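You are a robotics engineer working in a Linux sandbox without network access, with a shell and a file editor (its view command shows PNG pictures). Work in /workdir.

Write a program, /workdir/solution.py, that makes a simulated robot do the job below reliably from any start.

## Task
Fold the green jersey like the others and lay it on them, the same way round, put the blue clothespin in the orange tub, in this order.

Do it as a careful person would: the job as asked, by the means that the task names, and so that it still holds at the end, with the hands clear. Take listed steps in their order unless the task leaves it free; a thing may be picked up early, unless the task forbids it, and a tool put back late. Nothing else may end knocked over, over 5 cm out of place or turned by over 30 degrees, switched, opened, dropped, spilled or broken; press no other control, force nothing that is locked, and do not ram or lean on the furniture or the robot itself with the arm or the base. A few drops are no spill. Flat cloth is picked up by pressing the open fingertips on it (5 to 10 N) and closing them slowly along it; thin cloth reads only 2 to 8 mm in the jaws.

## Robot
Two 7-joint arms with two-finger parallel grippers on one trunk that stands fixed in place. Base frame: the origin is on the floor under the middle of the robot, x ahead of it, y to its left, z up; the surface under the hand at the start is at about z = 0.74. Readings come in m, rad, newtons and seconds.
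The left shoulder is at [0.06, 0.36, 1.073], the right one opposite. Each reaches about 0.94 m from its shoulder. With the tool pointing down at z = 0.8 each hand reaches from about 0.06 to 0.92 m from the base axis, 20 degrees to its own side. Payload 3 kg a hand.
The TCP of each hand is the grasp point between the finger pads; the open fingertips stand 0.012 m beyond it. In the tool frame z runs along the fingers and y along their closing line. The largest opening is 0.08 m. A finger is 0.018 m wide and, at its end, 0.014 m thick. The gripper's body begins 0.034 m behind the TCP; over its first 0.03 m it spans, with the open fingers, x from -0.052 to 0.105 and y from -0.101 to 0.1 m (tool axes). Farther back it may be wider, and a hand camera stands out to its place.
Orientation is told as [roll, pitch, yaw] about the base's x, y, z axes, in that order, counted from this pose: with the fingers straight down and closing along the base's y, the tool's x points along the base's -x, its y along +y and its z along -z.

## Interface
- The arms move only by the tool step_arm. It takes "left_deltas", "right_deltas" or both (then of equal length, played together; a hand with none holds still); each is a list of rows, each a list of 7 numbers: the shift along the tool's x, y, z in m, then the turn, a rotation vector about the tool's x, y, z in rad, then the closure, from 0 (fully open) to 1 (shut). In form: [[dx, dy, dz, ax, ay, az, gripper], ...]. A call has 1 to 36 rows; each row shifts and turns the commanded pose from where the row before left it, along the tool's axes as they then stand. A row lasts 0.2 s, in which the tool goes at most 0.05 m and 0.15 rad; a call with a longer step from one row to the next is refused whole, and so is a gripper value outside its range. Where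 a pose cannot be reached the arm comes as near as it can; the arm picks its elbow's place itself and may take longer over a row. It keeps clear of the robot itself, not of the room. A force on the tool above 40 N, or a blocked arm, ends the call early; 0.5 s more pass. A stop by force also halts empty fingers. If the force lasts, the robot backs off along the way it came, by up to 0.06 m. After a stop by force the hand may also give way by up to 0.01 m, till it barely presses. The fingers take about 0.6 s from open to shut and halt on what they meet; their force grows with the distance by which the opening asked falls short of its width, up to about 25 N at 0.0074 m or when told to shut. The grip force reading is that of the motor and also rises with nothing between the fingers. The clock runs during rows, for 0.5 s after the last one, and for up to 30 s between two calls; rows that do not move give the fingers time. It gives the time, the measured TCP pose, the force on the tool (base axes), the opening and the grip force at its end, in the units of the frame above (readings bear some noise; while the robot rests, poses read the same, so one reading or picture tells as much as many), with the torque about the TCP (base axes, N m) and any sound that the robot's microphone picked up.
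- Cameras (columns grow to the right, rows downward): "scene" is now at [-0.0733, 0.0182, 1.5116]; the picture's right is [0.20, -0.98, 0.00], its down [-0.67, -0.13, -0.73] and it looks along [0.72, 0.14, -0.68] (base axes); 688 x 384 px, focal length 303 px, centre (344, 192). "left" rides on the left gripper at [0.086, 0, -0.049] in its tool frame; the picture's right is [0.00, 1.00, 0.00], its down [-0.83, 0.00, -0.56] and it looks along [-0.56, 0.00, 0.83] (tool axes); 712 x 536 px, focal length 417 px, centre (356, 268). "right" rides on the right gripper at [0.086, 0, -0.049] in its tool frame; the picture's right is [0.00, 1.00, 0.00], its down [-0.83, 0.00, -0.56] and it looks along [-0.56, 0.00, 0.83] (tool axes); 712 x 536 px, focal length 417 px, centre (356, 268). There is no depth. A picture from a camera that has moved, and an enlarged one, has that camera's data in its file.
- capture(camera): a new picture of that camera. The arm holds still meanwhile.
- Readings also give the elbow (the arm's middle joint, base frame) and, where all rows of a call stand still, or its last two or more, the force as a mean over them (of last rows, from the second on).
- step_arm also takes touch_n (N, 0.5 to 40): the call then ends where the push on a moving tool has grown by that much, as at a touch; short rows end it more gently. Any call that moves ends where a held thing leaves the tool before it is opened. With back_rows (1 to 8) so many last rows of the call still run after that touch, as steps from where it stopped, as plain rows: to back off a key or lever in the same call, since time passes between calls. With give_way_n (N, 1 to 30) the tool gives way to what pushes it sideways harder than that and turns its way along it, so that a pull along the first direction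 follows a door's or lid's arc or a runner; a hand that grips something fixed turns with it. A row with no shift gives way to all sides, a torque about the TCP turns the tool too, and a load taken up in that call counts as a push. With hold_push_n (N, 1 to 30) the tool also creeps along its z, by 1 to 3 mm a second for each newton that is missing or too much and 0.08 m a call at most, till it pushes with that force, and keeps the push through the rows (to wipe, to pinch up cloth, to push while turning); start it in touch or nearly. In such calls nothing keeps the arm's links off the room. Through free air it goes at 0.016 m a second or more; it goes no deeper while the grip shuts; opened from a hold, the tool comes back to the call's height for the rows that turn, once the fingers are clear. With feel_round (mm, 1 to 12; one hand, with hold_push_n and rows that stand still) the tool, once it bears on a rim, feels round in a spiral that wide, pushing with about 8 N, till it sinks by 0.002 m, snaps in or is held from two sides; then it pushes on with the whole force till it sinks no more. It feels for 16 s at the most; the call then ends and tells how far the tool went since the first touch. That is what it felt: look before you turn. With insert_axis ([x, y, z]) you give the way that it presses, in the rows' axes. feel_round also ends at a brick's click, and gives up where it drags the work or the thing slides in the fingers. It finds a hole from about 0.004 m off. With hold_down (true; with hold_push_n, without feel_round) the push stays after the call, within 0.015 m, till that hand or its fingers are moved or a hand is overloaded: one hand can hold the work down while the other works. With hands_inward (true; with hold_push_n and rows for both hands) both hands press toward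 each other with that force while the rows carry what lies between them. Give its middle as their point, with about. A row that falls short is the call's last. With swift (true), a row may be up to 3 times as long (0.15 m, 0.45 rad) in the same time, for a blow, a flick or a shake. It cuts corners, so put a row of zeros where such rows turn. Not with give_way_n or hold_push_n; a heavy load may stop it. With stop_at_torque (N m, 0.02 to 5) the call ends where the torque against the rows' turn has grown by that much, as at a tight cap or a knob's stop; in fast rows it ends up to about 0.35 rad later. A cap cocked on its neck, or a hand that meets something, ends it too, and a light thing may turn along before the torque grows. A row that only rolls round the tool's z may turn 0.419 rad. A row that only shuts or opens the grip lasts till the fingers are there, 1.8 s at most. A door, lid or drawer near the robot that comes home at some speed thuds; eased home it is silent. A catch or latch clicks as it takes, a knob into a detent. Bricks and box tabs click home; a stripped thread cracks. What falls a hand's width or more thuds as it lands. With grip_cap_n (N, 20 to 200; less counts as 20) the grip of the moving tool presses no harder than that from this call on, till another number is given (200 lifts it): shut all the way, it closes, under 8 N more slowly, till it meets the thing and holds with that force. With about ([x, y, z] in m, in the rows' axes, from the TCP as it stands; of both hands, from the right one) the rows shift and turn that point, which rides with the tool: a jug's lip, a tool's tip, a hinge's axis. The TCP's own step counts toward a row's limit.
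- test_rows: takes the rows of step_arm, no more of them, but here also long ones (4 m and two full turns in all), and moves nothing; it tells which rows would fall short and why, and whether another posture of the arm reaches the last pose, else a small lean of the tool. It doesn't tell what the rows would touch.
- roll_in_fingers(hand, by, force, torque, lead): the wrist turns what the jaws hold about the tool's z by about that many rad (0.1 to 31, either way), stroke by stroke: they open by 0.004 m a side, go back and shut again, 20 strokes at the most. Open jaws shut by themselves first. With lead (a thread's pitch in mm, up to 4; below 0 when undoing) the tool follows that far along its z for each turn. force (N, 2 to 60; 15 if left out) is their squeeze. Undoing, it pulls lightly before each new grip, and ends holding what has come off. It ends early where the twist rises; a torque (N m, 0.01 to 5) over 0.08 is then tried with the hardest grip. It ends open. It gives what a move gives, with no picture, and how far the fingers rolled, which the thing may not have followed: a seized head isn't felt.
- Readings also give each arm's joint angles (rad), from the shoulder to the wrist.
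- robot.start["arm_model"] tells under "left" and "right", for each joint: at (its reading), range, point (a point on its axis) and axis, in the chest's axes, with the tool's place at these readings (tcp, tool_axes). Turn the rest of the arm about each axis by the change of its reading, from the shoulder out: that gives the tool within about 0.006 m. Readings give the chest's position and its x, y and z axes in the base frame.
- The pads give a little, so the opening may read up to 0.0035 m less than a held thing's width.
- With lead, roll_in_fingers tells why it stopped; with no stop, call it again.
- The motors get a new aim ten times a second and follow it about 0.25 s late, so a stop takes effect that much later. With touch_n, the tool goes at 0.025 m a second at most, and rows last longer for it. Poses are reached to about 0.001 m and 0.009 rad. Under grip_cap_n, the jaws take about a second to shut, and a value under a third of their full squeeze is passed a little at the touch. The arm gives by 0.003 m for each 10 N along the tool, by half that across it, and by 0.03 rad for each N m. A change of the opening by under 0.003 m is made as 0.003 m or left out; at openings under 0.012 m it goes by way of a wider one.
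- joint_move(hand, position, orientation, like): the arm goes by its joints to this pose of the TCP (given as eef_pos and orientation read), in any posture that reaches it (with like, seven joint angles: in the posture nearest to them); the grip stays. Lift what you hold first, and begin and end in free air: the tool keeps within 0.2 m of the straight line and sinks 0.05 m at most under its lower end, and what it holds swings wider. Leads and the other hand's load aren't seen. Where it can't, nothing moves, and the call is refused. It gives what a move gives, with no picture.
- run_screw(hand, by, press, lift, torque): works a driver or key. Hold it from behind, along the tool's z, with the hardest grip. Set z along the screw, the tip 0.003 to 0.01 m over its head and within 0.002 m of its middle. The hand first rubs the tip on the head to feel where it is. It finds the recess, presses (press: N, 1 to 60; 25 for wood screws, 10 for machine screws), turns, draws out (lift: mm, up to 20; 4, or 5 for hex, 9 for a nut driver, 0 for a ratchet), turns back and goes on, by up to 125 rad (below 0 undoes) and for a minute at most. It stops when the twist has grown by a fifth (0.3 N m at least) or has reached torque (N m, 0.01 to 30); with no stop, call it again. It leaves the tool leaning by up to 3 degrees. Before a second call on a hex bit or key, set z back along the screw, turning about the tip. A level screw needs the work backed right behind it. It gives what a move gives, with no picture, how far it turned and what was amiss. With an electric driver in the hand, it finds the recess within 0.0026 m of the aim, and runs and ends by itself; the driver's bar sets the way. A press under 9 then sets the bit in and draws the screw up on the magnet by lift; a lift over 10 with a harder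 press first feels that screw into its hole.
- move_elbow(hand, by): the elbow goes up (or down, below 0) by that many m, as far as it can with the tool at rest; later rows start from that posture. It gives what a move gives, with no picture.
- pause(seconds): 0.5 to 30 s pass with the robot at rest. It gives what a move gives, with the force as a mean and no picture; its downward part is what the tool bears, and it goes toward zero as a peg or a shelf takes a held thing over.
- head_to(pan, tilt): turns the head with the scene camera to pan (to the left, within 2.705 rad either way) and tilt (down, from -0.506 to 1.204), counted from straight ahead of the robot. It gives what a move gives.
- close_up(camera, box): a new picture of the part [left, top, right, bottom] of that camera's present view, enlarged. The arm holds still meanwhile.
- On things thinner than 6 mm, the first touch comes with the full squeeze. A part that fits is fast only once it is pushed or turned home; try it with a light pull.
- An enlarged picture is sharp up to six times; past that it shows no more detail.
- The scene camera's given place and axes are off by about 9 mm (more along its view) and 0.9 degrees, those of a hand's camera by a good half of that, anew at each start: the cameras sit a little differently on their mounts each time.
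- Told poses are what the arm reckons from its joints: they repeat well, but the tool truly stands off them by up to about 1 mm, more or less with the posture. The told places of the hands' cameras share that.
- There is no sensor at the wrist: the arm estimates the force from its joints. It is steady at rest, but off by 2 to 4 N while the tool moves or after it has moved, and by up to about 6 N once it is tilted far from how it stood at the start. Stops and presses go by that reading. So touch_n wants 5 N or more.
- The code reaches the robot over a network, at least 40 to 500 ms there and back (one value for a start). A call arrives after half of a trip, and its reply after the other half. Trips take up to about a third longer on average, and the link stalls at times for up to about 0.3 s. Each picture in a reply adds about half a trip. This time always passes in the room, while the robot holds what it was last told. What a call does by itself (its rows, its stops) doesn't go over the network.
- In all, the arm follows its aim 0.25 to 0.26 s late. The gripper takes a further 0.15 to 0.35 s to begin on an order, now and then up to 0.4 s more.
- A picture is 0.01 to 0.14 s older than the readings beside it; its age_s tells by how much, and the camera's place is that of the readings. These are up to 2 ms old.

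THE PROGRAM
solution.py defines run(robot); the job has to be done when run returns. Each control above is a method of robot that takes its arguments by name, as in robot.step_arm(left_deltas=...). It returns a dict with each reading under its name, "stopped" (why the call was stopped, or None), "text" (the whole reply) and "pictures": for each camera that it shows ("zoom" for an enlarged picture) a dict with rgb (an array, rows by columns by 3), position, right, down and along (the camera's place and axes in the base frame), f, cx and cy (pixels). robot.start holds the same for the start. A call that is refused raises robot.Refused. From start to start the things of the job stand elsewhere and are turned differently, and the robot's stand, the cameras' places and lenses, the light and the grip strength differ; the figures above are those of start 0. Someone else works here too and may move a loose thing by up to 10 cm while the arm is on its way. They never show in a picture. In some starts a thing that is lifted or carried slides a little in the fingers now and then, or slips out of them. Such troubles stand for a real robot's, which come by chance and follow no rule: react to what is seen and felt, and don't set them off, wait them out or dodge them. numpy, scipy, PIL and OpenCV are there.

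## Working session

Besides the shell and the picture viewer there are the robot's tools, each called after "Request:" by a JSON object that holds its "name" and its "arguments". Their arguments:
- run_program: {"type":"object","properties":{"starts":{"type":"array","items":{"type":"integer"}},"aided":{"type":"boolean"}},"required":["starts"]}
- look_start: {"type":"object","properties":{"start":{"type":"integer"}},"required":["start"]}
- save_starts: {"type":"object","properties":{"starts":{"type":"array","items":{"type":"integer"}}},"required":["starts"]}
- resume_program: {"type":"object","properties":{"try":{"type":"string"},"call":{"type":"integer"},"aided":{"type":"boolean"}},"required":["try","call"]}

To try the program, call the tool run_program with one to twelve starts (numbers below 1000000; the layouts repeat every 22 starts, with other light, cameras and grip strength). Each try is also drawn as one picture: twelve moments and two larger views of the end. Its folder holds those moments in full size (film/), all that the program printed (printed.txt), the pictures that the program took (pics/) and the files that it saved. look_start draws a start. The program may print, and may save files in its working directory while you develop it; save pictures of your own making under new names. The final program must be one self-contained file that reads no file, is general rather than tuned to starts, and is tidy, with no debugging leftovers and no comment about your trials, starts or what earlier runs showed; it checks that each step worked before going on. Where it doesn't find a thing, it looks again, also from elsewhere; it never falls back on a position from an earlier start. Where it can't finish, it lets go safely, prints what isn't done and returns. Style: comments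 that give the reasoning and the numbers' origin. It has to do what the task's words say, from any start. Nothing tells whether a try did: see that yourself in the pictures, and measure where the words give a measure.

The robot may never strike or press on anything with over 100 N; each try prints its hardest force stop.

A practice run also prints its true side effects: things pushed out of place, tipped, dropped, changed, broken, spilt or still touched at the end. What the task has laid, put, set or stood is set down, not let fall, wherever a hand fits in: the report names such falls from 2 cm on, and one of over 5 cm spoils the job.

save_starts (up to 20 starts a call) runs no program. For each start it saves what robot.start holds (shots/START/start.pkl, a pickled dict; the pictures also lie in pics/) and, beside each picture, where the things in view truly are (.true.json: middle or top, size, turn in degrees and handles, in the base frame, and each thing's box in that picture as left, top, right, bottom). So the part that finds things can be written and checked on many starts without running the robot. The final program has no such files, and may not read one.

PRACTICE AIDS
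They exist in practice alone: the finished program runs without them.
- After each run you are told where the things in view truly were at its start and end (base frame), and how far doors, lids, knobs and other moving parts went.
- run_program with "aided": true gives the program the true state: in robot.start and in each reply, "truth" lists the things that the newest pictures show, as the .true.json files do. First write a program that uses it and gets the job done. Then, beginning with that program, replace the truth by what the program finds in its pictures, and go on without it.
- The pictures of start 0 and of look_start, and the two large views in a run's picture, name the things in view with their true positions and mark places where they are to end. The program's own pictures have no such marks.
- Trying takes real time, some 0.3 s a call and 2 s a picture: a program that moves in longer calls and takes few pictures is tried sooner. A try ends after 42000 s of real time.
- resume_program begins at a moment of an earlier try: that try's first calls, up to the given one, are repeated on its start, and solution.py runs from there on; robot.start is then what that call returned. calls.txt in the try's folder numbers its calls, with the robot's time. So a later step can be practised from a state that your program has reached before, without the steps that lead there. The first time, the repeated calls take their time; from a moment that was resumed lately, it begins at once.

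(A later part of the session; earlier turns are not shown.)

```bash
cd /workdir; ls; ls src; cat make.sh; wc -l src/*.py; cat src/c_dev.py; cat src/e_var.py | head -60
```

```text
__pycache__
exp6.py
lib.py
make.sh
pics
runs
shots
solution.py
src
src_014
src_015
start0
tools
view
a_base.py
b_job.py
c_dev.py
d_air.py
e_var.py
f_two.py
p_arms.py
x.py
#!/bin/sh
# make.sh [extra files]: solution.py = core (+ development parts)
cd /workdir/src && cat a_base.py b_job.py "$@" > /workdir/solution.py && python3 -m py_compile /workdir/solution.py && wc -l /workdir/solution.py
  533 src/a_base.py
  760 src/b_job.py
   65 src/c_dev.py
   11 src/d_air.py
  117 src/e_var.py
   73 src/f_two.py
   21 src/p_arms.py
    7 src/x.py
 1587 total


# ============================================================================ development only
import os, time, traceback, re
LOG = open('log.txt', 'w')
def log(*a):
    print(*[np.round(x, 3).tolist() if isinstance(x, (np.ndarray, float, np.floating)) else x for x in a], file=LOG, flush=True)
Frame.__repr__ = lambda s: f'F({s.origin[0]:.3f},{s.origin[1]:.3f} {s.yaw:.1f}' + ('' if s.size is None else f' {s.size[0]:.3f}x{s.size[1]:.3f}') + ')'
class Spy:
    def __init__(s, r): s.r, s.start, s.Refused, s.n, s.truth = r, r.start, r.Refused, 0, {}; s.note(r.start)
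    def note(s, r):
        for t in r.get('truth') or []: s.truth[t['name']] = t
    def __getattr__(s, name):
        def call(**k):
            t = time.time(); s.n += 1; r = getattr(s.r, name)(**k); s.note(r)
            who = [f.name for f in traceback.extract_stack() if f.name not in ('call', 'move', 'run', '<module>', 'wrapped', 'picture', '<lambda>', '<listcomp>')][-2:]
            msg = f'#{s.n} {"/".join(who)} {name if name != "step_arm" else ""} {k.get("camera", "")} real {time.time() - t:.0f} t {r.get("t")}'
            if name == 'step_arm':
                for h in HANDS:
                    if h + '_deltas' in k: msg += f' | {h[0]} n{len(k[h + "_deltas"])} {r[h + "_eef_pos"]} F{r[h + "_force"]} gap {r[h + "_finger_gap"]} q{np.round(r[h + "_joint angles"], 1).tolist()}'
                extra = [l[:230] for l in r['text'].split('\n') if l and not l.startswith(('t:', 'left_', 'right_', 'chest', 'head', 'left joints', 'right joints'))]
                if r['stopped'] or extra: msg += f' !! {r["stopped"]} {extra}'
            log(msg); return r
        return call
def spied(owner, name, show=lambda r: r):
    f = getattr(owner, name) if owner else globals()[name]
    def wrapped(*a, **k):
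        r = f(*a, **k); log('  ', name, show(r)); return r
    setattr(owner, name, wrapped) if owner else globals().__setitem__(name, wrapped)
for n in ('find_pile', 'find_thing', 'match', 'squared'): spied(None, n)
spied(None, 'table_edge', lambda r: r and round(r, 3))
spied(Job, 'parking'); spied(Job, 'hem_under_hands', lambda r: round(r, 3))
spied(Job, 'strip', lambda r: (r[0], [np.round(crossings(r[1], 1, v), 3).tolist() for v in (0.03, 0.24, 0.42)], round(r[1][:, 1].max(), 3)))
_low = Job.lowest_corner
def _lowest(self):
    r = _low(self); J = self.robot.truth.get('green soccer jersey')
    log('   lowest', r, 'true', min(J['own_corners'], key=lambda c: c[2]) if J else None); return r
Job.lowest_corner = _lowest
_cloth = Job.cloth; COUNT = [0]
def _save(self, pictures, z=TABLE + 0.005):
    img = redraw(pictures[0], np.ascontiguousarray(pictures[0]['rgb']), z)
    if len(pictures) == 2:
        c = int((MAP_CORNER[1] - (pictures[0]['position'][1] + pictures[1]['position'][1]) / 2) / CELL)
        img[:, c:] = redraw(pictures[1], np.ascontiguousarray(pictures[1]['rgb']), z)[:, c:]
    who = [f.name for f in traceback.extract_stack() if f.name not in ('_save', 'from_above', 'wrapped')][-1]
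    COUNT[0] += 1
    try: r = _cloth(self, pictures, z); y = (r[0][:, 1].min() + r[0][:, 1].max()) / 2
    except Setback: r = None; y = 0
    c = int(np.clip((MAP_CORNER[1] - y) / CELL - 150, 0, 700))
    cv2.imwrite(f'top{COUNT[0]:02d}_{who}.png', img[60:320, c:c + 300, ::-1])
    J = self.robot.truth.get('green soccer jersey')
    if J: log('   J', {k: J[k] for k in ('own_corners', 'neck', 'top_z', 'lies_open')})
    if r is None: raise Setback('the jersey is not where it should be')
    return r
Job.cloth = _save
_init = Setback.__init__
def _said(self, *a): log('SETBACK', *a); Exception.__init__(self, *a)
Setback.__init__ = _said
START = int(re.findall(r'\d+', os.getcwd())[-1])
_run = run
def run(robot):
    spy = Spy(robot)
    try: _run(spy)
    except Exception: log(traceback.format_exc()); raise
    log('end', {k: (t.get('centre'), t.get('yaw')) for k, t in spy.truth.items() if 'centre' in t})

# ---- variants
_require = require
def require(ok, msg):
    if 'fold' in msg and not ok: log('SOFT', msg)
    else: _require(ok, msg)
if 'log' not in globals(): log = print
_edge = edge_line
def edge_line(uv, side, low, high):
    r = _edge(uv, side, low, high)
    if high == 0.41: log('   crease', np.array(r))
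    return r
#     hold v, rise, overshoot
VAR = {2: (0.075, 0.075, 0), 11: (0.075, 0.10, 0), 17: (0.075, 0.13, 0), 6: (0.075, 0.10, 0), 1: (0.075, 0.13, 0), 16: (0.075, 0.075, 0),
       9: (0.075, 0.10, 0), 7: (0.075, 0.13, 0), 5: (-0.085, 0.10, 0), 15: (-0.085, 0.13, 0), 18: (0.045, 0.16, 0), 8: (0.01, 0.16, 0.06)}.get(START % 22, (0.075, 0.11, 0))
def snap(self):
    xy = self.arms.at('right')[:2] + [0, 0.07]
    self.robot.head_to(pan=float(np.arctan2(xy[1], xy[0] + 0.07)), tilt=0.68)
    self.arms.picture('scene', [234, 132, 454, 262])
def side_view(self):
    at = np.array([0.46, max(-0.10, self.pile.origin[1] + 0.45), 0.92])
    way = angle(self.pile.world((-0.1, 0)) - at[:2])
    with suppress(Setback): self.arms.move({'left': [To([0.5, 0.25, 1.0], posture(way), OPEN), To(at, posture(way, 32))]})
def shots(self):
    snap(self); self.arms.picture('left')
def _free(self):
    at = self.arms.at('left')
    if START % 2:
        self.arms.move({'left': [To(gap=0.03), To(at + [0.01, 0, -0.004]), To(at + [0.07, 0, -0.004], rows=3), To(at + [0.07, 0, 0.06], rows=2)],
                        'right': [To(gap=0.03), To(), To(self.arms.at('right') + [0.045, 0, 0]), To(self.arms.at('right') + [0.045, 0, 0.06])]})
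    else:
        self.arms.release(HANDS, onward=(0.035, 0))
        self.arms.wipe('left', at[:2] - [0.055, 0], at[:2] + [0.05, 0], 0.769, opening=0.01)
Job.free_sleeve = _free
def pivot_of(bundle, hold):
    return -hold * np.sum(bundle.size ** 2) / 12 / np.sum(hold ** 2)
def slide(self, bundle, v, rise, over):
    pile = self.pile; hold = np.array([bundle.size[0] / 2 - 0.016, v]); pivot = pivot_of(bundle, hold)
    goal = Frame(pile.world(np.array([0.004, 0]) + over * heading(25)), pile.yaw)
    arm, spot = distance(hold, pivot), bundle.world(hold)
    p0, p1 = bundle.world(pivot), goal.world(pivot)
    way = angle(p1 - p0); first, last = wrap(angle(spot - p0), way), wrap(angle(goal.world(hold) - p1), way)
    log('   hold', hold, 'turns', way - first, last - way)
    # the pivot's track: a bend at each end, straight between
    poses = []
    def bend(a, b, run):
        n = int(abs(b - a) / 7) + 1; hs = a + (b - a) * np.arange(1, n + 1) / n
        return [(h, run / n * heading(h - (b - a) / n / 2)) for h in hs]
    for _ in range(4):
        b0, b1 = bend(first, way, np.clip(distance(p0, p1) - 0.33, 0, 0.06)), bend(way, last, 0.001 * abs(last - way))
        rest = p1 - p0 - sum(d for _, d in b0 + b1); way = angle(rest)
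    n = int(np.linalg.norm(rest) / 0.02) + 1
    p, path = p0, []
    for h, d in b0 + [(way, rest / n)] * n + b1:
        p = p + d; path.append((p + arm * heading(h), h - first))
    end = np.r_[goal.world(hold), PILE_TOP + 0.02]
    turn = last - first
    yaw1 = wrap(pile.yaw, bearing('right', end), 180)
    yaw0 = within_turn('right', spot, wrap(bundle.yaw, yaw1 - turn, 180))
    self.arms.move({'right': [To([*spot, 0.93], posture(yaw0), 0.045)]})
```

```bash
cd /workdir; cat src/a_base.py
```

```text
"""Fold the green jersey, lay it on the pile, then put the blue clothespin in the orange tub.

The jersey is hung up by a tip, spread by two corners and laid flat across the table, collar to
the left. Both sides are folded onto its back and the collar is folded down to the hem. Only the
right hand reaches the pile, and a bundle that hangs from one hand falls into pleats, so the
bundle is slid up onto the pile. Every step is planned from a new picture and checked by the
next one. Lengths are in m and angles in degrees, in the base frame.
"""
from collections import namedtuple
from contextlib import suppress
from itertools import zip_longest

import cv2
import numpy as np
from scipy.optimize import least_squares
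from scipy.spatial import cKDTree
from scipy.spatial.transform import Rotation

HANDS = ('left', 'right')
SIDE = {'left': 1, 'right': -1}

# From the robot's description.
TABLE = 0.74
SHOULDER = {hand: np.array([0.06, 0.36 * SIDE[hand], 1.073]) for hand in HANDS}
DOWN = np.diag([-1.0, 1.0, -1.0])       # the tool's axes at orientation zero
OPEN = 0.08
ROW_SHIFT, ROW_TURN, MOST_ROWS = 0.048, 0.145, 36

# Measured on the things themselves.
PILE_TOP = TABLE + 0.041
HEAP_TOP = TABLE + 0.08
TUB_SIZE, TUB_TOP, TUB_WALL = (0.125, 0.100), TABLE + 0.04, 0.007
PIN_SIZE, PIN_TOP = (0.076, 0.018), TABLE + 0.016
# One half of the flat jersey's outline, as (across, from the hem up).
HEM_CORNER, ARMPIT = (0.172, 0.0), (0.178, 0.27)
CUFF_LOW, CUFF_TOP = (0.222, 0.262), (0.277, 0.343)
SEAM, COLLAR, NECK = (0.16, 0.433), (0.06, 0.478), (0.0, 0.46)
SHOULDER_HOLD = (0.172, 0.424)          # where the line of the side seam meets the shoulder


class Setback(Exception):
    """A step did not give what it should."""


def require(condition, complaint):
    if not condition:
        raise Setback(complaint)


# ---------------------------------------------------------------------------- plane geometry

def heading(degrees):
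    return np.array([np.cos(np.radians(degrees)), np.sin(np.radians(degrees))])


def angle(vector):
    return np.degrees(np.arctan2(vector[1], vector[0]))


def wrap(degrees, middle=0.0, period=360.0):
    return (degrees - middle + period / 2) % period - period / 2 + middle


def distance(a, b):
    return np.linalg.norm(np.subtract(a, b), axis=-1)


def polyline(corners, spacing=0.004):
    corners = np.asarray(corners, float)
    return np.concatenate([np.linspace(a, b, int(distance(a, b) / spacing) + 2)
                           for a, b in zip(corners, corners[1:])])


def mirrored(point):
    return -point[0], point[1]


class Frame:
    """Axes on the table: v runs along the heading yaw, u to the right of it."""

    def __init__(self, origin, yaw, size=None):
        self.origin, self.yaw, self.size = np.array(origin, float), float(yaw), size
        self.axes = np.array([heading(yaw - 90), heading(yaw)])

    def world(self, uv):
        return self.origin + np.asarray(uv, float) @ self.axes

    def local(self, xy):
        return (np.asarray(xy, float) - self.origin) @ self.axes.T

    def corners(self):
        return self.world(np.array([[-1, -1], [1, -1], [1, 1], [-1, 1]]) * self.size / 2)

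    def clearance(self, xy):
        """How far points lie outside the rectangle of this size about the origin."""
        return np.linalg.norm(np.maximum(abs(self.local(xy)) - self.size / 2, 0), axis=-1)


def rectangle(points):
    """The smallest rectangle round the points, with v along its longer sides."""
    middle, (a, b), yaw = cv2.minAreaRect(np.float32(points) * 1000)
    return Frame(np.array(middle) / 1000, yaw if a > b else yaw + 90, np.sort([a, b]) / 1000)


# ---------------------------------------------------------------------------- the arms

def posture(yaw, tilt=0.0, toward=None):
    """The tool turned by yaw about the vertical, then leaning by tilt toward a heading.

    The jaws close square to the heading yaw. The camera rides behind the fingers and looks
    forward along that heading.
    """
    return np.r_[yaw, tilt * heading(yaw if toward is None else toward)]


def lean(pose):
    return Rotation.from_rotvec(np.radians([pose[2], -pose[1], 0.0]))


def tool_axes(pose):
    return (lean(pose) * Rotation.from_euler('z', pose[0], degrees=True)).as_matrix() @ DOWN


def bearing(hand, at):
    return angle(np.subtract(at[:2], SHOULDER[hand][:2]))


def middle_yaw(hand, at):
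    """By the arm model the last joint turns the hand 164 degrees either way from this yaw."""
    return bearing(hand, at) - 45 * SIDE[hand]


def within_turn(hand, at, yaw):
    """The nearest yaw that keeps a little clear of the ends of the last joint."""
    return np.clip(yaw, middle_yaw(hand, at) - 159, middle_yaw(hand, at) + 159)


def in_reach(hand, at, pose):
    """By the arm model the wrist sits 0.207 m up the tool and 0.088 m off its axis, and the
    elbow is nearly straight when the wrist is 0.70 m from the shoulder."""
    z = tool_axes(pose)[:, 2]
    back = SHOULDER[hand] - (np.asarray(at) - 0.207 * z)
    return np.hypot(back @ z, np.linalg.norm(back - (back @ z) * z) - 0.088) < 0.70


def reaching(hand, at, yaw, tilt=0.0):
    """The posture with the least lean away from the shoulder that reaches this point."""
    poses = [posture(yaw, t, bearing(hand, at)) for t in np.arange(tilt, 70, 2.0)]
    return next((pose for pose in poses if in_reach(hand, at, pose)), poses[-1])


def gripping(hand, at, yaw, slack=0.0, upright=15):
    """A posture to grip at this point with the jaws level and closing square to yaw, give or
    take slack; None where the arm is too short.

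    Level jaws may lean only along their heading. Past upright degrees the camera would come down
    on the work, so the hand is then turned round.
    """
    outward = bearing(hand, at)
    yaw = wrap(yaw, outward, 180)
    for give in np.linspace(0, slack, 4):
        toward = yaw + np.clip(outward - yaw, -give, give)
        for tilt in range(0, 37 if give == slack else upright + 1, 3):
            pose = posture(toward, tilt)
            if all(in_reach(hand, np.add(at, [0, 0, up]), pose) for up in (0, 0.05)):
                if tilt <= upright:
                    return pose
                round_about = toward - 180 * SIDE[hand]
                if within_turn(hand, at, round_about) == round_about:
                    return posture(round_about, tilt, toward)
    return None


def tip_depth(pose):
    """How far the lowest edge of the fingertips (0.018 m wide) lies under the TCP."""
    tilt = np.radians(np.hypot(*pose[1:]))
    return 0.012 * np.cos(tilt) + 0.009 * np.sin(tilt)


def body_depth(pose):
    """How far the lowest corner of the gripper's body lies under the TCP."""
    corners = np.array([[-0.052, -0.1, -0.034], [-0.052, 0.1, -0.034], [0.03, -0.1, -0.034],
                        [0.03, 0.1, -0.034], [0.105, -0.03, -0.034], [0.105, 0.03, -0.034]])
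    return -(corners @ tool_axes(pose)[2]).min()


# A waypoint: place, posture, opening (None keeps each as it is) and the least number of rows.
To = namedtuple('To', 'at pose gap rows', defaults=(None, None, None, 1))


class Arms:
    def __init__(self, robot):
        self.robot = robot
        self.readings = robot.start
        self.asked = {hand: self.gap(hand) for hand in HANDS}
        self.aim = {}       # rows count from the commanded place, which a pressing hand is not at

    def at(self, hand):
        return np.array(self.readings[hand + '_eef_pos'])

    def gap(self, hand):
        return self.readings[hand + '_finger_gap']

    def holds(self, hand):
        """Empty jaws shut to zero; a single layer of cloth keeps them 0.0015 m apart."""
        return self.asked[hand] == 0 and self.gap(hand) > 0.0008

    def pose(self, hand):
        """The present posture, with yaw counted within the range of the last joint."""
        turn = Rotation.from_euler('xyz', self.readings[hand + '_orientation'])
        z = turn.apply([0, 0, -1])
        pose = posture(0, np.degrees(np.arccos(np.clip(-z[2], -1, 1))), angle(z))
        yaw = angle((lean(pose).inv() * turn).apply([1, 0, 0]))
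        pose[0] = wrap(yaw, middle_yaw(hand, self.at(hand)))
        return pose

    def rows(self, ways):
        """Rows that lead the hands, in step, through their waypoints."""
        now = {hand: np.r_[self.aim.get(hand, self.at(hand)), self.pose(hand), self.asked[hand]]
               for hand in ways}
        rows = {hand: [] for hand in ways}
        for legs in zip_longest(*ways.values(), fillvalue=To()):
            goals, count = {}, max(leg.rows for leg in legs)
            for hand, leg in zip(ways, legs):
                goal = goals[hand] = now[hand].copy()
                for part, value in ((slice(0, 3), leg.at), (slice(3, 6), leg.pose), (6, leg.gap)):
                    if value is not None:
                        goal[part] = value
                way = Rotation.from_matrix([tool_axes(p) for p in
                                            np.linspace(now[hand][3:6], goal[3:6], 9)])
                turn = 8 * (way[:-1].inv() * way[1:]).magnitude().max()
                shift = distance(goal[:3], now[hand][:3])
                count = max(count, int(np.ceil(max(shift / ROW_SHIFT, turn / ROW_TURN))))
            for hand in ways:
                steps = np.linspace(now[hand], goals[hand], count + 1)
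                for a, b in zip(steps, steps[1:]):
                    axes = tool_axes(a[3:6])
                    turn = Rotation.from_matrix(axes.T @ tool_axes(b[3:6])).as_rotvec()
                    closure = np.clip(1 - b[6] / OPEN, 0, 1)
                    rows[hand].append(np.r_[axes.T @ (b[:3] - a[:3]), turn, closure].tolist())
            now = goals
        return rows, now

    def move(self, ways, **options):
        """Moves the hands, and checks that they arrived and still hold what they held."""
        rows, goals = self.rows(ways)
        carrying = [hand for hand in ways if self.holds(hand)
                    and all(row[6] == 1 for row in rows[hand])]
        for first in range(0, len(next(iter(rows.values()))), MOST_ROWS):
            part = {hand + '_deltas': rows[hand][first:first + MOST_ROWS] for hand in ways}
            self.readings = self.robot.step_arm(**part, **options)
            stopped, short = self.readings['stopped'], 'out of reach' in self.readings['text']
            if stopped or short:
                break
        if stopped and not carrying and 'left the tool' in stopped:
            stopped, short = None, True     # cloth sprang out of the closing jaws
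        for hand, goal in goals.items():
            self.aim.pop(hand, None)
            if not (stopped or short):
                self.asked[hand] = goal[6]
                if 0.002 < self.at(hand)[2] - goal[2] and distance(self.at(hand), goal[:3]) < 0.01:
                    self.aim[hand] = goal[:3]
            elif hand not in carrying:
                self.asked[hand] = self.gap(hand) if self.gap(hand) > 0.02 else goal[6]
        require(not stopped or 'touch_n' in options, f'a move was stopped: {stopped}')
        for hand, goal in goals.items():
            require(hand not in carrying or self.holds(hand), f'the {hand} hand lost what it held')
            require(stopped or distance(self.at(hand), goal[:3]) < 0.03,
                    f'the {hand} hand fell short of its aim')
        return stopped

    def pinch(self, spots, middle, opening=0.04, least=0.0026, thick=0.0, above=0.06):
        """Pinches up cloth at spots {hand: (xy, posture)}; gives the places of the holds.

        Fingertips aimed 0.0015 m into the table press with 8 to 10 N through the arm's give.
        Front and back of the jersey together read 0.003 m or more; a hand that reads less has
        only the upper layer and tries again, wider, harder and nearer to the cloth's middle.
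        """
        holds = {}
        for again in range(4):
            ways = {}
            for hand, (xy, pose) in spots.items():
                xy = holds[hand] = xy + 0.005 * again * heading(angle(middle - xy))
                z = TABLE + thick - 0.0015 - 0.0008 * again + tip_depth(pose)
                ways[hand] = [To([*xy, z + above], pose, opening + 0.008 * again),
                              To([*xy, z + 0.012], rows=2), To([*xy, z], rows=2), To(gap=0, rows=3)]
            self.move(ways)
            spots = {hand: spot for hand, spot in spots.items()
                     if not (self.holds(hand) and least <= self.gap(hand) < 0.013)}
            if not spots:
                return holds
            self.release(spots, above=above)
        raise Setback('the cloth could not be pinched up')

    def release(self, hands, opening=0.03, onward=(0, 0), above=0.06):
        """Opens and lifts the hands. Going onward first, the rear finger wipes flat the tab of
        cloth that stood between the jaws."""
        self.move({hand: [To(gap=opening)]
                   + [To(self.at(hand) + [*onward, 0.002], rows=2)] * any(onward)
                   + [To(self.at(hand) + [*onward, above], rows=2)] for hand in hands})

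    def wipe(self, hand, start, end, z, pose=None, opening=None):
        """Draws the fingertips along just over the cloth, which flips a folded-back end out."""
        self.move({hand: [To([*start, z + 0.05], pose, opening), To([*start, z], rows=2),
                          To([*end, z], rows=5), To([*end, z + 0.05], rows=2)]})

    def picture(self, camera, box=None):
        if box is None:
            return dict(self.robot.capture(camera=camera)['pictures'][camera])
        return dict(self.robot.close_up(camera=camera, box=box)['pictures']['zoom'])

    def look(self, hand, xy, yaw, height=0.31):
        """A picture of a place on the table. The camera sees from straight under itself forward,
        so the hand stops a little short of the place; it faces one that it cannot get over."""
        at = [*(xy - 0.3 * height * heading(yaw)), TABLE + height]
        if not in_reach(hand, at, posture(yaw, 8, bearing(hand, at))):
            yaw = bearing(hand, xy)
            at[:2] = xy - 0.3 * height * heading(yaw)
        self.move({hand: [To(at, reaching(hand, at, yaw), OPEN)]})
        return self.picture(hand)

    def rest(self, hands=HANDS):
        """High and to the side, where the scene camera sees the table under the hands."""
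        self.move({hand: [To([*self.at(hand)[:2], max(self.at(hand)[2], 0.92)]),
                          To([0.55, 0.40 * SIDE[hand], 1.17], posture(0), OPEN)] for hand in hands})


# ---------------------------------------------------------------------------- seeing

# Hue from, hue to, and least saturation (of 255). The bare table stays under 65.
COLOURS = {'green': (115, 180, 75), 'red': (335, 370, 80), 'orange': (8, 30, 125),
           'yellow': (32, 62, 125), 'blue': (200, 240, 95)}
# Pictures are redrawn as maps of the table: rows run toward the robot, columns to its right.
CELL, MAP_CORNER, MAP_SHAPE = 0.002, np.array([1.10, 0.80]), (370, 1000)


def coloured(picture, colour):
    low, high, saturation = COLOURS[colour]
    hsv = cv2.cvtColor(cv2.GaussianBlur(np.ascontiguousarray(picture['rgb']), (3, 3), 0),
                       cv2.COLOR_RGB2HSV_FULL)
    return (((hsv[..., 0] * (360 / 256) - low) % 360 < high - low)
            & (hsv[..., 1] > saturation) & (hsv[..., 2] > 20))


def intrinsics(picture):
    """The matrix from directions in the base frame to homogeneous pixels."""
    f = picture['f']
    return (np.array([[f, 0, picture['cx']], [0, f, picture['cy']], [0, 0, 1]])
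            @ np.array([picture['right'], picture['down'], picture['along']]))


def pixel(picture, point):
    u, v, w = intrinsics(picture) @ (np.asarray(point) - picture['position'])
    return np.array([u / w, v / w])


def sight(picture, pixels, axis, level):
    """Where the pixels' lines of sight meet the plane on which one coordinate has this level."""
    rays = np.c_[pixels, np.ones(len(pixels))] @ np.linalg.inv(intrinsics(picture)).T
    eye = np.asarray(picture['position'])
    return eye + rays * (level - eye[axis]) / rays[:, axis:axis + 1]


def redraw(picture, image, z):
    """An image from this camera as a map of the level plane at height z."""
    corner = np.r_[MAP_CORNER, z] - picture['position']
    matrix = intrinsics(picture) @ np.c_[[0, -CELL, 0], [-CELL, 0, 0], corner]
    drawn = cv2.warpPerspective(image, matrix, MAP_SHAPE[::-1],
                                flags=cv2.INTER_LINEAR | cv2.WARP_INVERSE_MAP)
    rows, columns = np.ogrid[:MAP_SHAPE[0], :MAP_SHAPE[1]]
    drawn[matrix[2, 0] * columns + matrix[2, 1] * rows + matrix[2, 2] < 0.01] = 0
    return drawn


def footprint(picture, colour, *heights):
    """A map of where a thing of this colour stands. Seen aslant, a thick thing hides the table
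    behind it; what it covers at all of its heights is its true footprint."""
    mask = np.uint8(coloured(picture, colour)) * 255
    return np.all([redraw(picture, mask, z) > 127 for z in heights], axis=0)


def places(mask):
    return MAP_CORNER - CELL * np.argwhere(mask)


def cells(xy):
    return np.clip(np.int32(np.round((MAP_CORNER - xy) / CELL)), 0, np.subtract(MAP_SHAPE, 1))


def outlines(mask):
    """The outer outlines of a map's patches, the largest first."""
    mask = cv2.morphologyEx(np.uint8(mask), cv2.MORPH_CLOSE, np.ones((3, 3)))
    mask = cv2.morphologyEx(mask, cv2.MORPH_OPEN, np.ones((3, 3)))
    found = cv2.findContours(mask, cv2.RETR_EXTERNAL, cv2.CHAIN_APPROX_NONE)[0]
    return [MAP_CORNER - CELL * contour[:, 0, ::-1]
            for contour in sorted(found, key=cv2.contourArea, reverse=True)]


def area(outline):
    return cv2.contourArea(np.float32(outline))


def enclosed(outline):
    """The map of all that lies within an outline."""
    corners = np.ascontiguousarray(cells(outline)[:, ::-1], np.int32)
    return cv2.fillPoly(np.zeros(MAP_SHAPE, np.uint8), [corners], 1) > 0


def lettering(mask, outline):
    """The places of the white print: the holes in a jersey's patch of colour."""
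    holes = np.uint8(enclosed(outline) & ~mask)
    return places(cv2.morphologyEx(holes, cv2.MORPH_OPEN, np.ones((3, 3))))


def collar_way(mask, folded):
    """Of a folded jersey's four headings, the one toward its collar: the white number lies in
    the middle of the opposite half. None where no number shows."""
    patch = np.mgrid[-0.03:0.03:0.003, -0.095:-0.03:0.003].reshape(2, -1).T
    white = {}
    for yaw in folded.yaw + np.arange(0, 360, 90):
        rows, columns = cells(Frame(folded.origin, yaw).world(patch)).T
        white[wrap(yaw)] = 1 - mask[rows, columns].mean()
    second, most = sorted(white, key=white.get)[-2:]
    return most if white[most] > 0.1 and white[most] > 1.5 * white[second] else None


def hull(outline):
    corners = cv2.convexHull(np.float32(outline))[:, 0]
    return polyline([*corners, corners[0]], CELL)


def find_pile(picture):
    """The top jersey of the pile, with v toward its collar."""
    mask = footprint(picture, 'red', PILE_TOP - 0.005, PILE_TOP - 0.012)
    for outline in map(hull, outlines(mask)[:1]):
        pile = rectangle(outline)
        if pile.size[0] > 0.18 and pile.size[1] < 0.29 and area(outline) > 0.8 * pile.size.prod():
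            yaw = collar_way(mask, pile)
            if yaw is not None:
                return squared(outline, yaw)
    return None


def find_thing(picture, colour, size, top, near, within, avoid=None):
    """The patch of this colour and about this size (length, width) that is nearest to a place.
    Gaps as wide as that between a pin's two thin legs are filled."""
    disc = cv2.getStructuringElement(cv2.MORPH_ELLIPSE, (11, 11))
    upper, lower = (cv2.morphologyEx(np.uint8(footprint(picture, colour, z)), cv2.MORPH_CLOSE, disc)
                    for z in (top, (TABLE + top) / 2))
    found = [thing for thing in map(rectangle, outlines(upper & lower)[:12])
             if abs(thing.size[1] - size[0]) < 0.028 and abs(thing.size[0] - size[1]) < 0.022
             and distance(thing.origin, near) < within
             and (avoid is None or avoid.clearance(thing.origin) > 0.05)]
    return min(found, key=lambda thing: distance(thing.origin, near), default=None)


def table_edge(picture, start, axis, way):
    """The first sharp change of colour on the way from start along x or y, as the median over a
    band 0.5 m broad. The coloured things on the table and their shadows do not count."""
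    rgb = np.ascontiguousarray(picture['rgb'])
    things = np.any([footprint(picture, colour, TABLE) for colour in ('green', 'red')], axis=0)
    bare = cv2.dilate(np.uint8(things), np.ones((17, 17))) == 0
    seen = redraw(picture, np.full_like(rgb[..., 0], 255), TABLE) == 255
    cell, half = cells(start), int(0.25 / CELL)
    band = np.s_[cell[axis]::-way, max(cell[1 - axis] - half, 0):cell[1 - axis] + half]
    image, bare, seen = (np.moveaxis(layer, axis, 0)[band] for layer in
                         (np.log(redraw(picture, rgb, TABLE) + 10.0), bare, seen))
    change = np.ma.array(np.linalg.norm(image[6:] - image[:-6], axis=2) * bare[3:-3],
                         mask=~(seen[6:] & seen[:-6]))
    steps = np.ma.median(change, axis=1).filled(0) * (change.count(axis=1) > half)
    sharp = np.flatnonzero(steps > max(0.12, 3 * np.median(steps)))
    if not len(sharp):
        return None
    peak = steps[sharp[0]:sharp[0] + 8] ** 2
    return start[axis] + way * CELL * (3 + sharp[0] + peak @ np.arange(len(peak)) / peak.sum())


def match(shape, outline, guesses, front):
    """Lays a shape on an outline. Gives its frame and the share of it that lies within 0.01 m of
    the outline; what would hang over the table's front edge does not count."""
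    tree = cKDTree(outline)

    def misses(x):
        points = Frame(x[:2], x[2] * 300).world(shape)      # a degree is worth 0.003 m
        return np.where(points[:, 0] > front + 0.008, tree.query(points)[0], 0.006)

    fits = []
    for guess in guesses:
        x = np.r_[guess.origin, guess.yaw / 300]
        for scale in (0.02, 0.005):
            x = least_squares(misses, x, loss='cauchy', f_scale=scale, diff_step=1e-3,
                              max_nfev=25).x
        frame = Frame(x[:2], x[2] * 300)
        seen = frame.world(shape)[:, 0] > front + 0.008
        fits.append((frame, np.sum(misses(x)[seen] < 0.01) / max(seen.sum(), 0.6 * len(shape))))
    return max(fits, key=lambda fit: fit[1])


def crossings(uv, axis, level):
    """The least and greatest other coordinate where an outline crosses a line."""
    off = abs(uv[:, axis] - level)
    along = uv[off < off.min() + 0.003, 1 - axis]
    return along.min(), along.max()


def edge_line(uv, side, low, high):
    """Slope and offset of u over v along one long side of an outline."""
    v = np.linspace(low, high, 25)
    u = np.array([crossings(uv, 1, level)[side > 0] for level in v])
    slope = np.median((u[12:] - u[:13]) / (v[12:] - v[:13]))
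    return slope, np.median(u - slope * v)


def collar_offset(uv, u):
    """How far the neckline, a dip between two points, lies beside u; v runs up the jersey."""
    offsets = np.arange(-0.046, 0.047, 0.002)
    left, middle, right = (np.array([crossings(uv, 0, u + point + offset)[1] for offset in offsets])
                           for point in (-COLLAR[0], 0, COLLAR[0]))
    return offsets[np.argmax(np.convolve(left + right - 2 * middle, np.ones(3), 'same'))]


def squared(outline, yaw):
    """The rectangle that an outline's four sides keep to, with v near this heading."""
    rough = rectangle(outline)
    frame = Frame(rough.origin, wrap(rough.yaw, yaw, 90))
    slopes = [edge_line(frame.local(outline), side, -0.09, 0.08)[0] for side in (-1, 1)]
    frame = Frame(rough.origin, frame.yaw - np.degrees(np.mean(slopes)))
    uv = frame.local(outline)
    left, right = np.median([crossings(uv, 1, v) for v in np.linspace(-0.09, 0.08, 18)], axis=0)
    ends = np.array([crossings(uv, 0, u) for u in np.linspace(-0.08, 0.08, 17)])
    low, high = np.median(ends[:, 0]), np.percentile(ends[:, 1], 80)
    return Frame(frame.world(((left + right) / 2, (low + high) / 2)), frame.yaw,
                 np.array([right - left, high - low]))
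```

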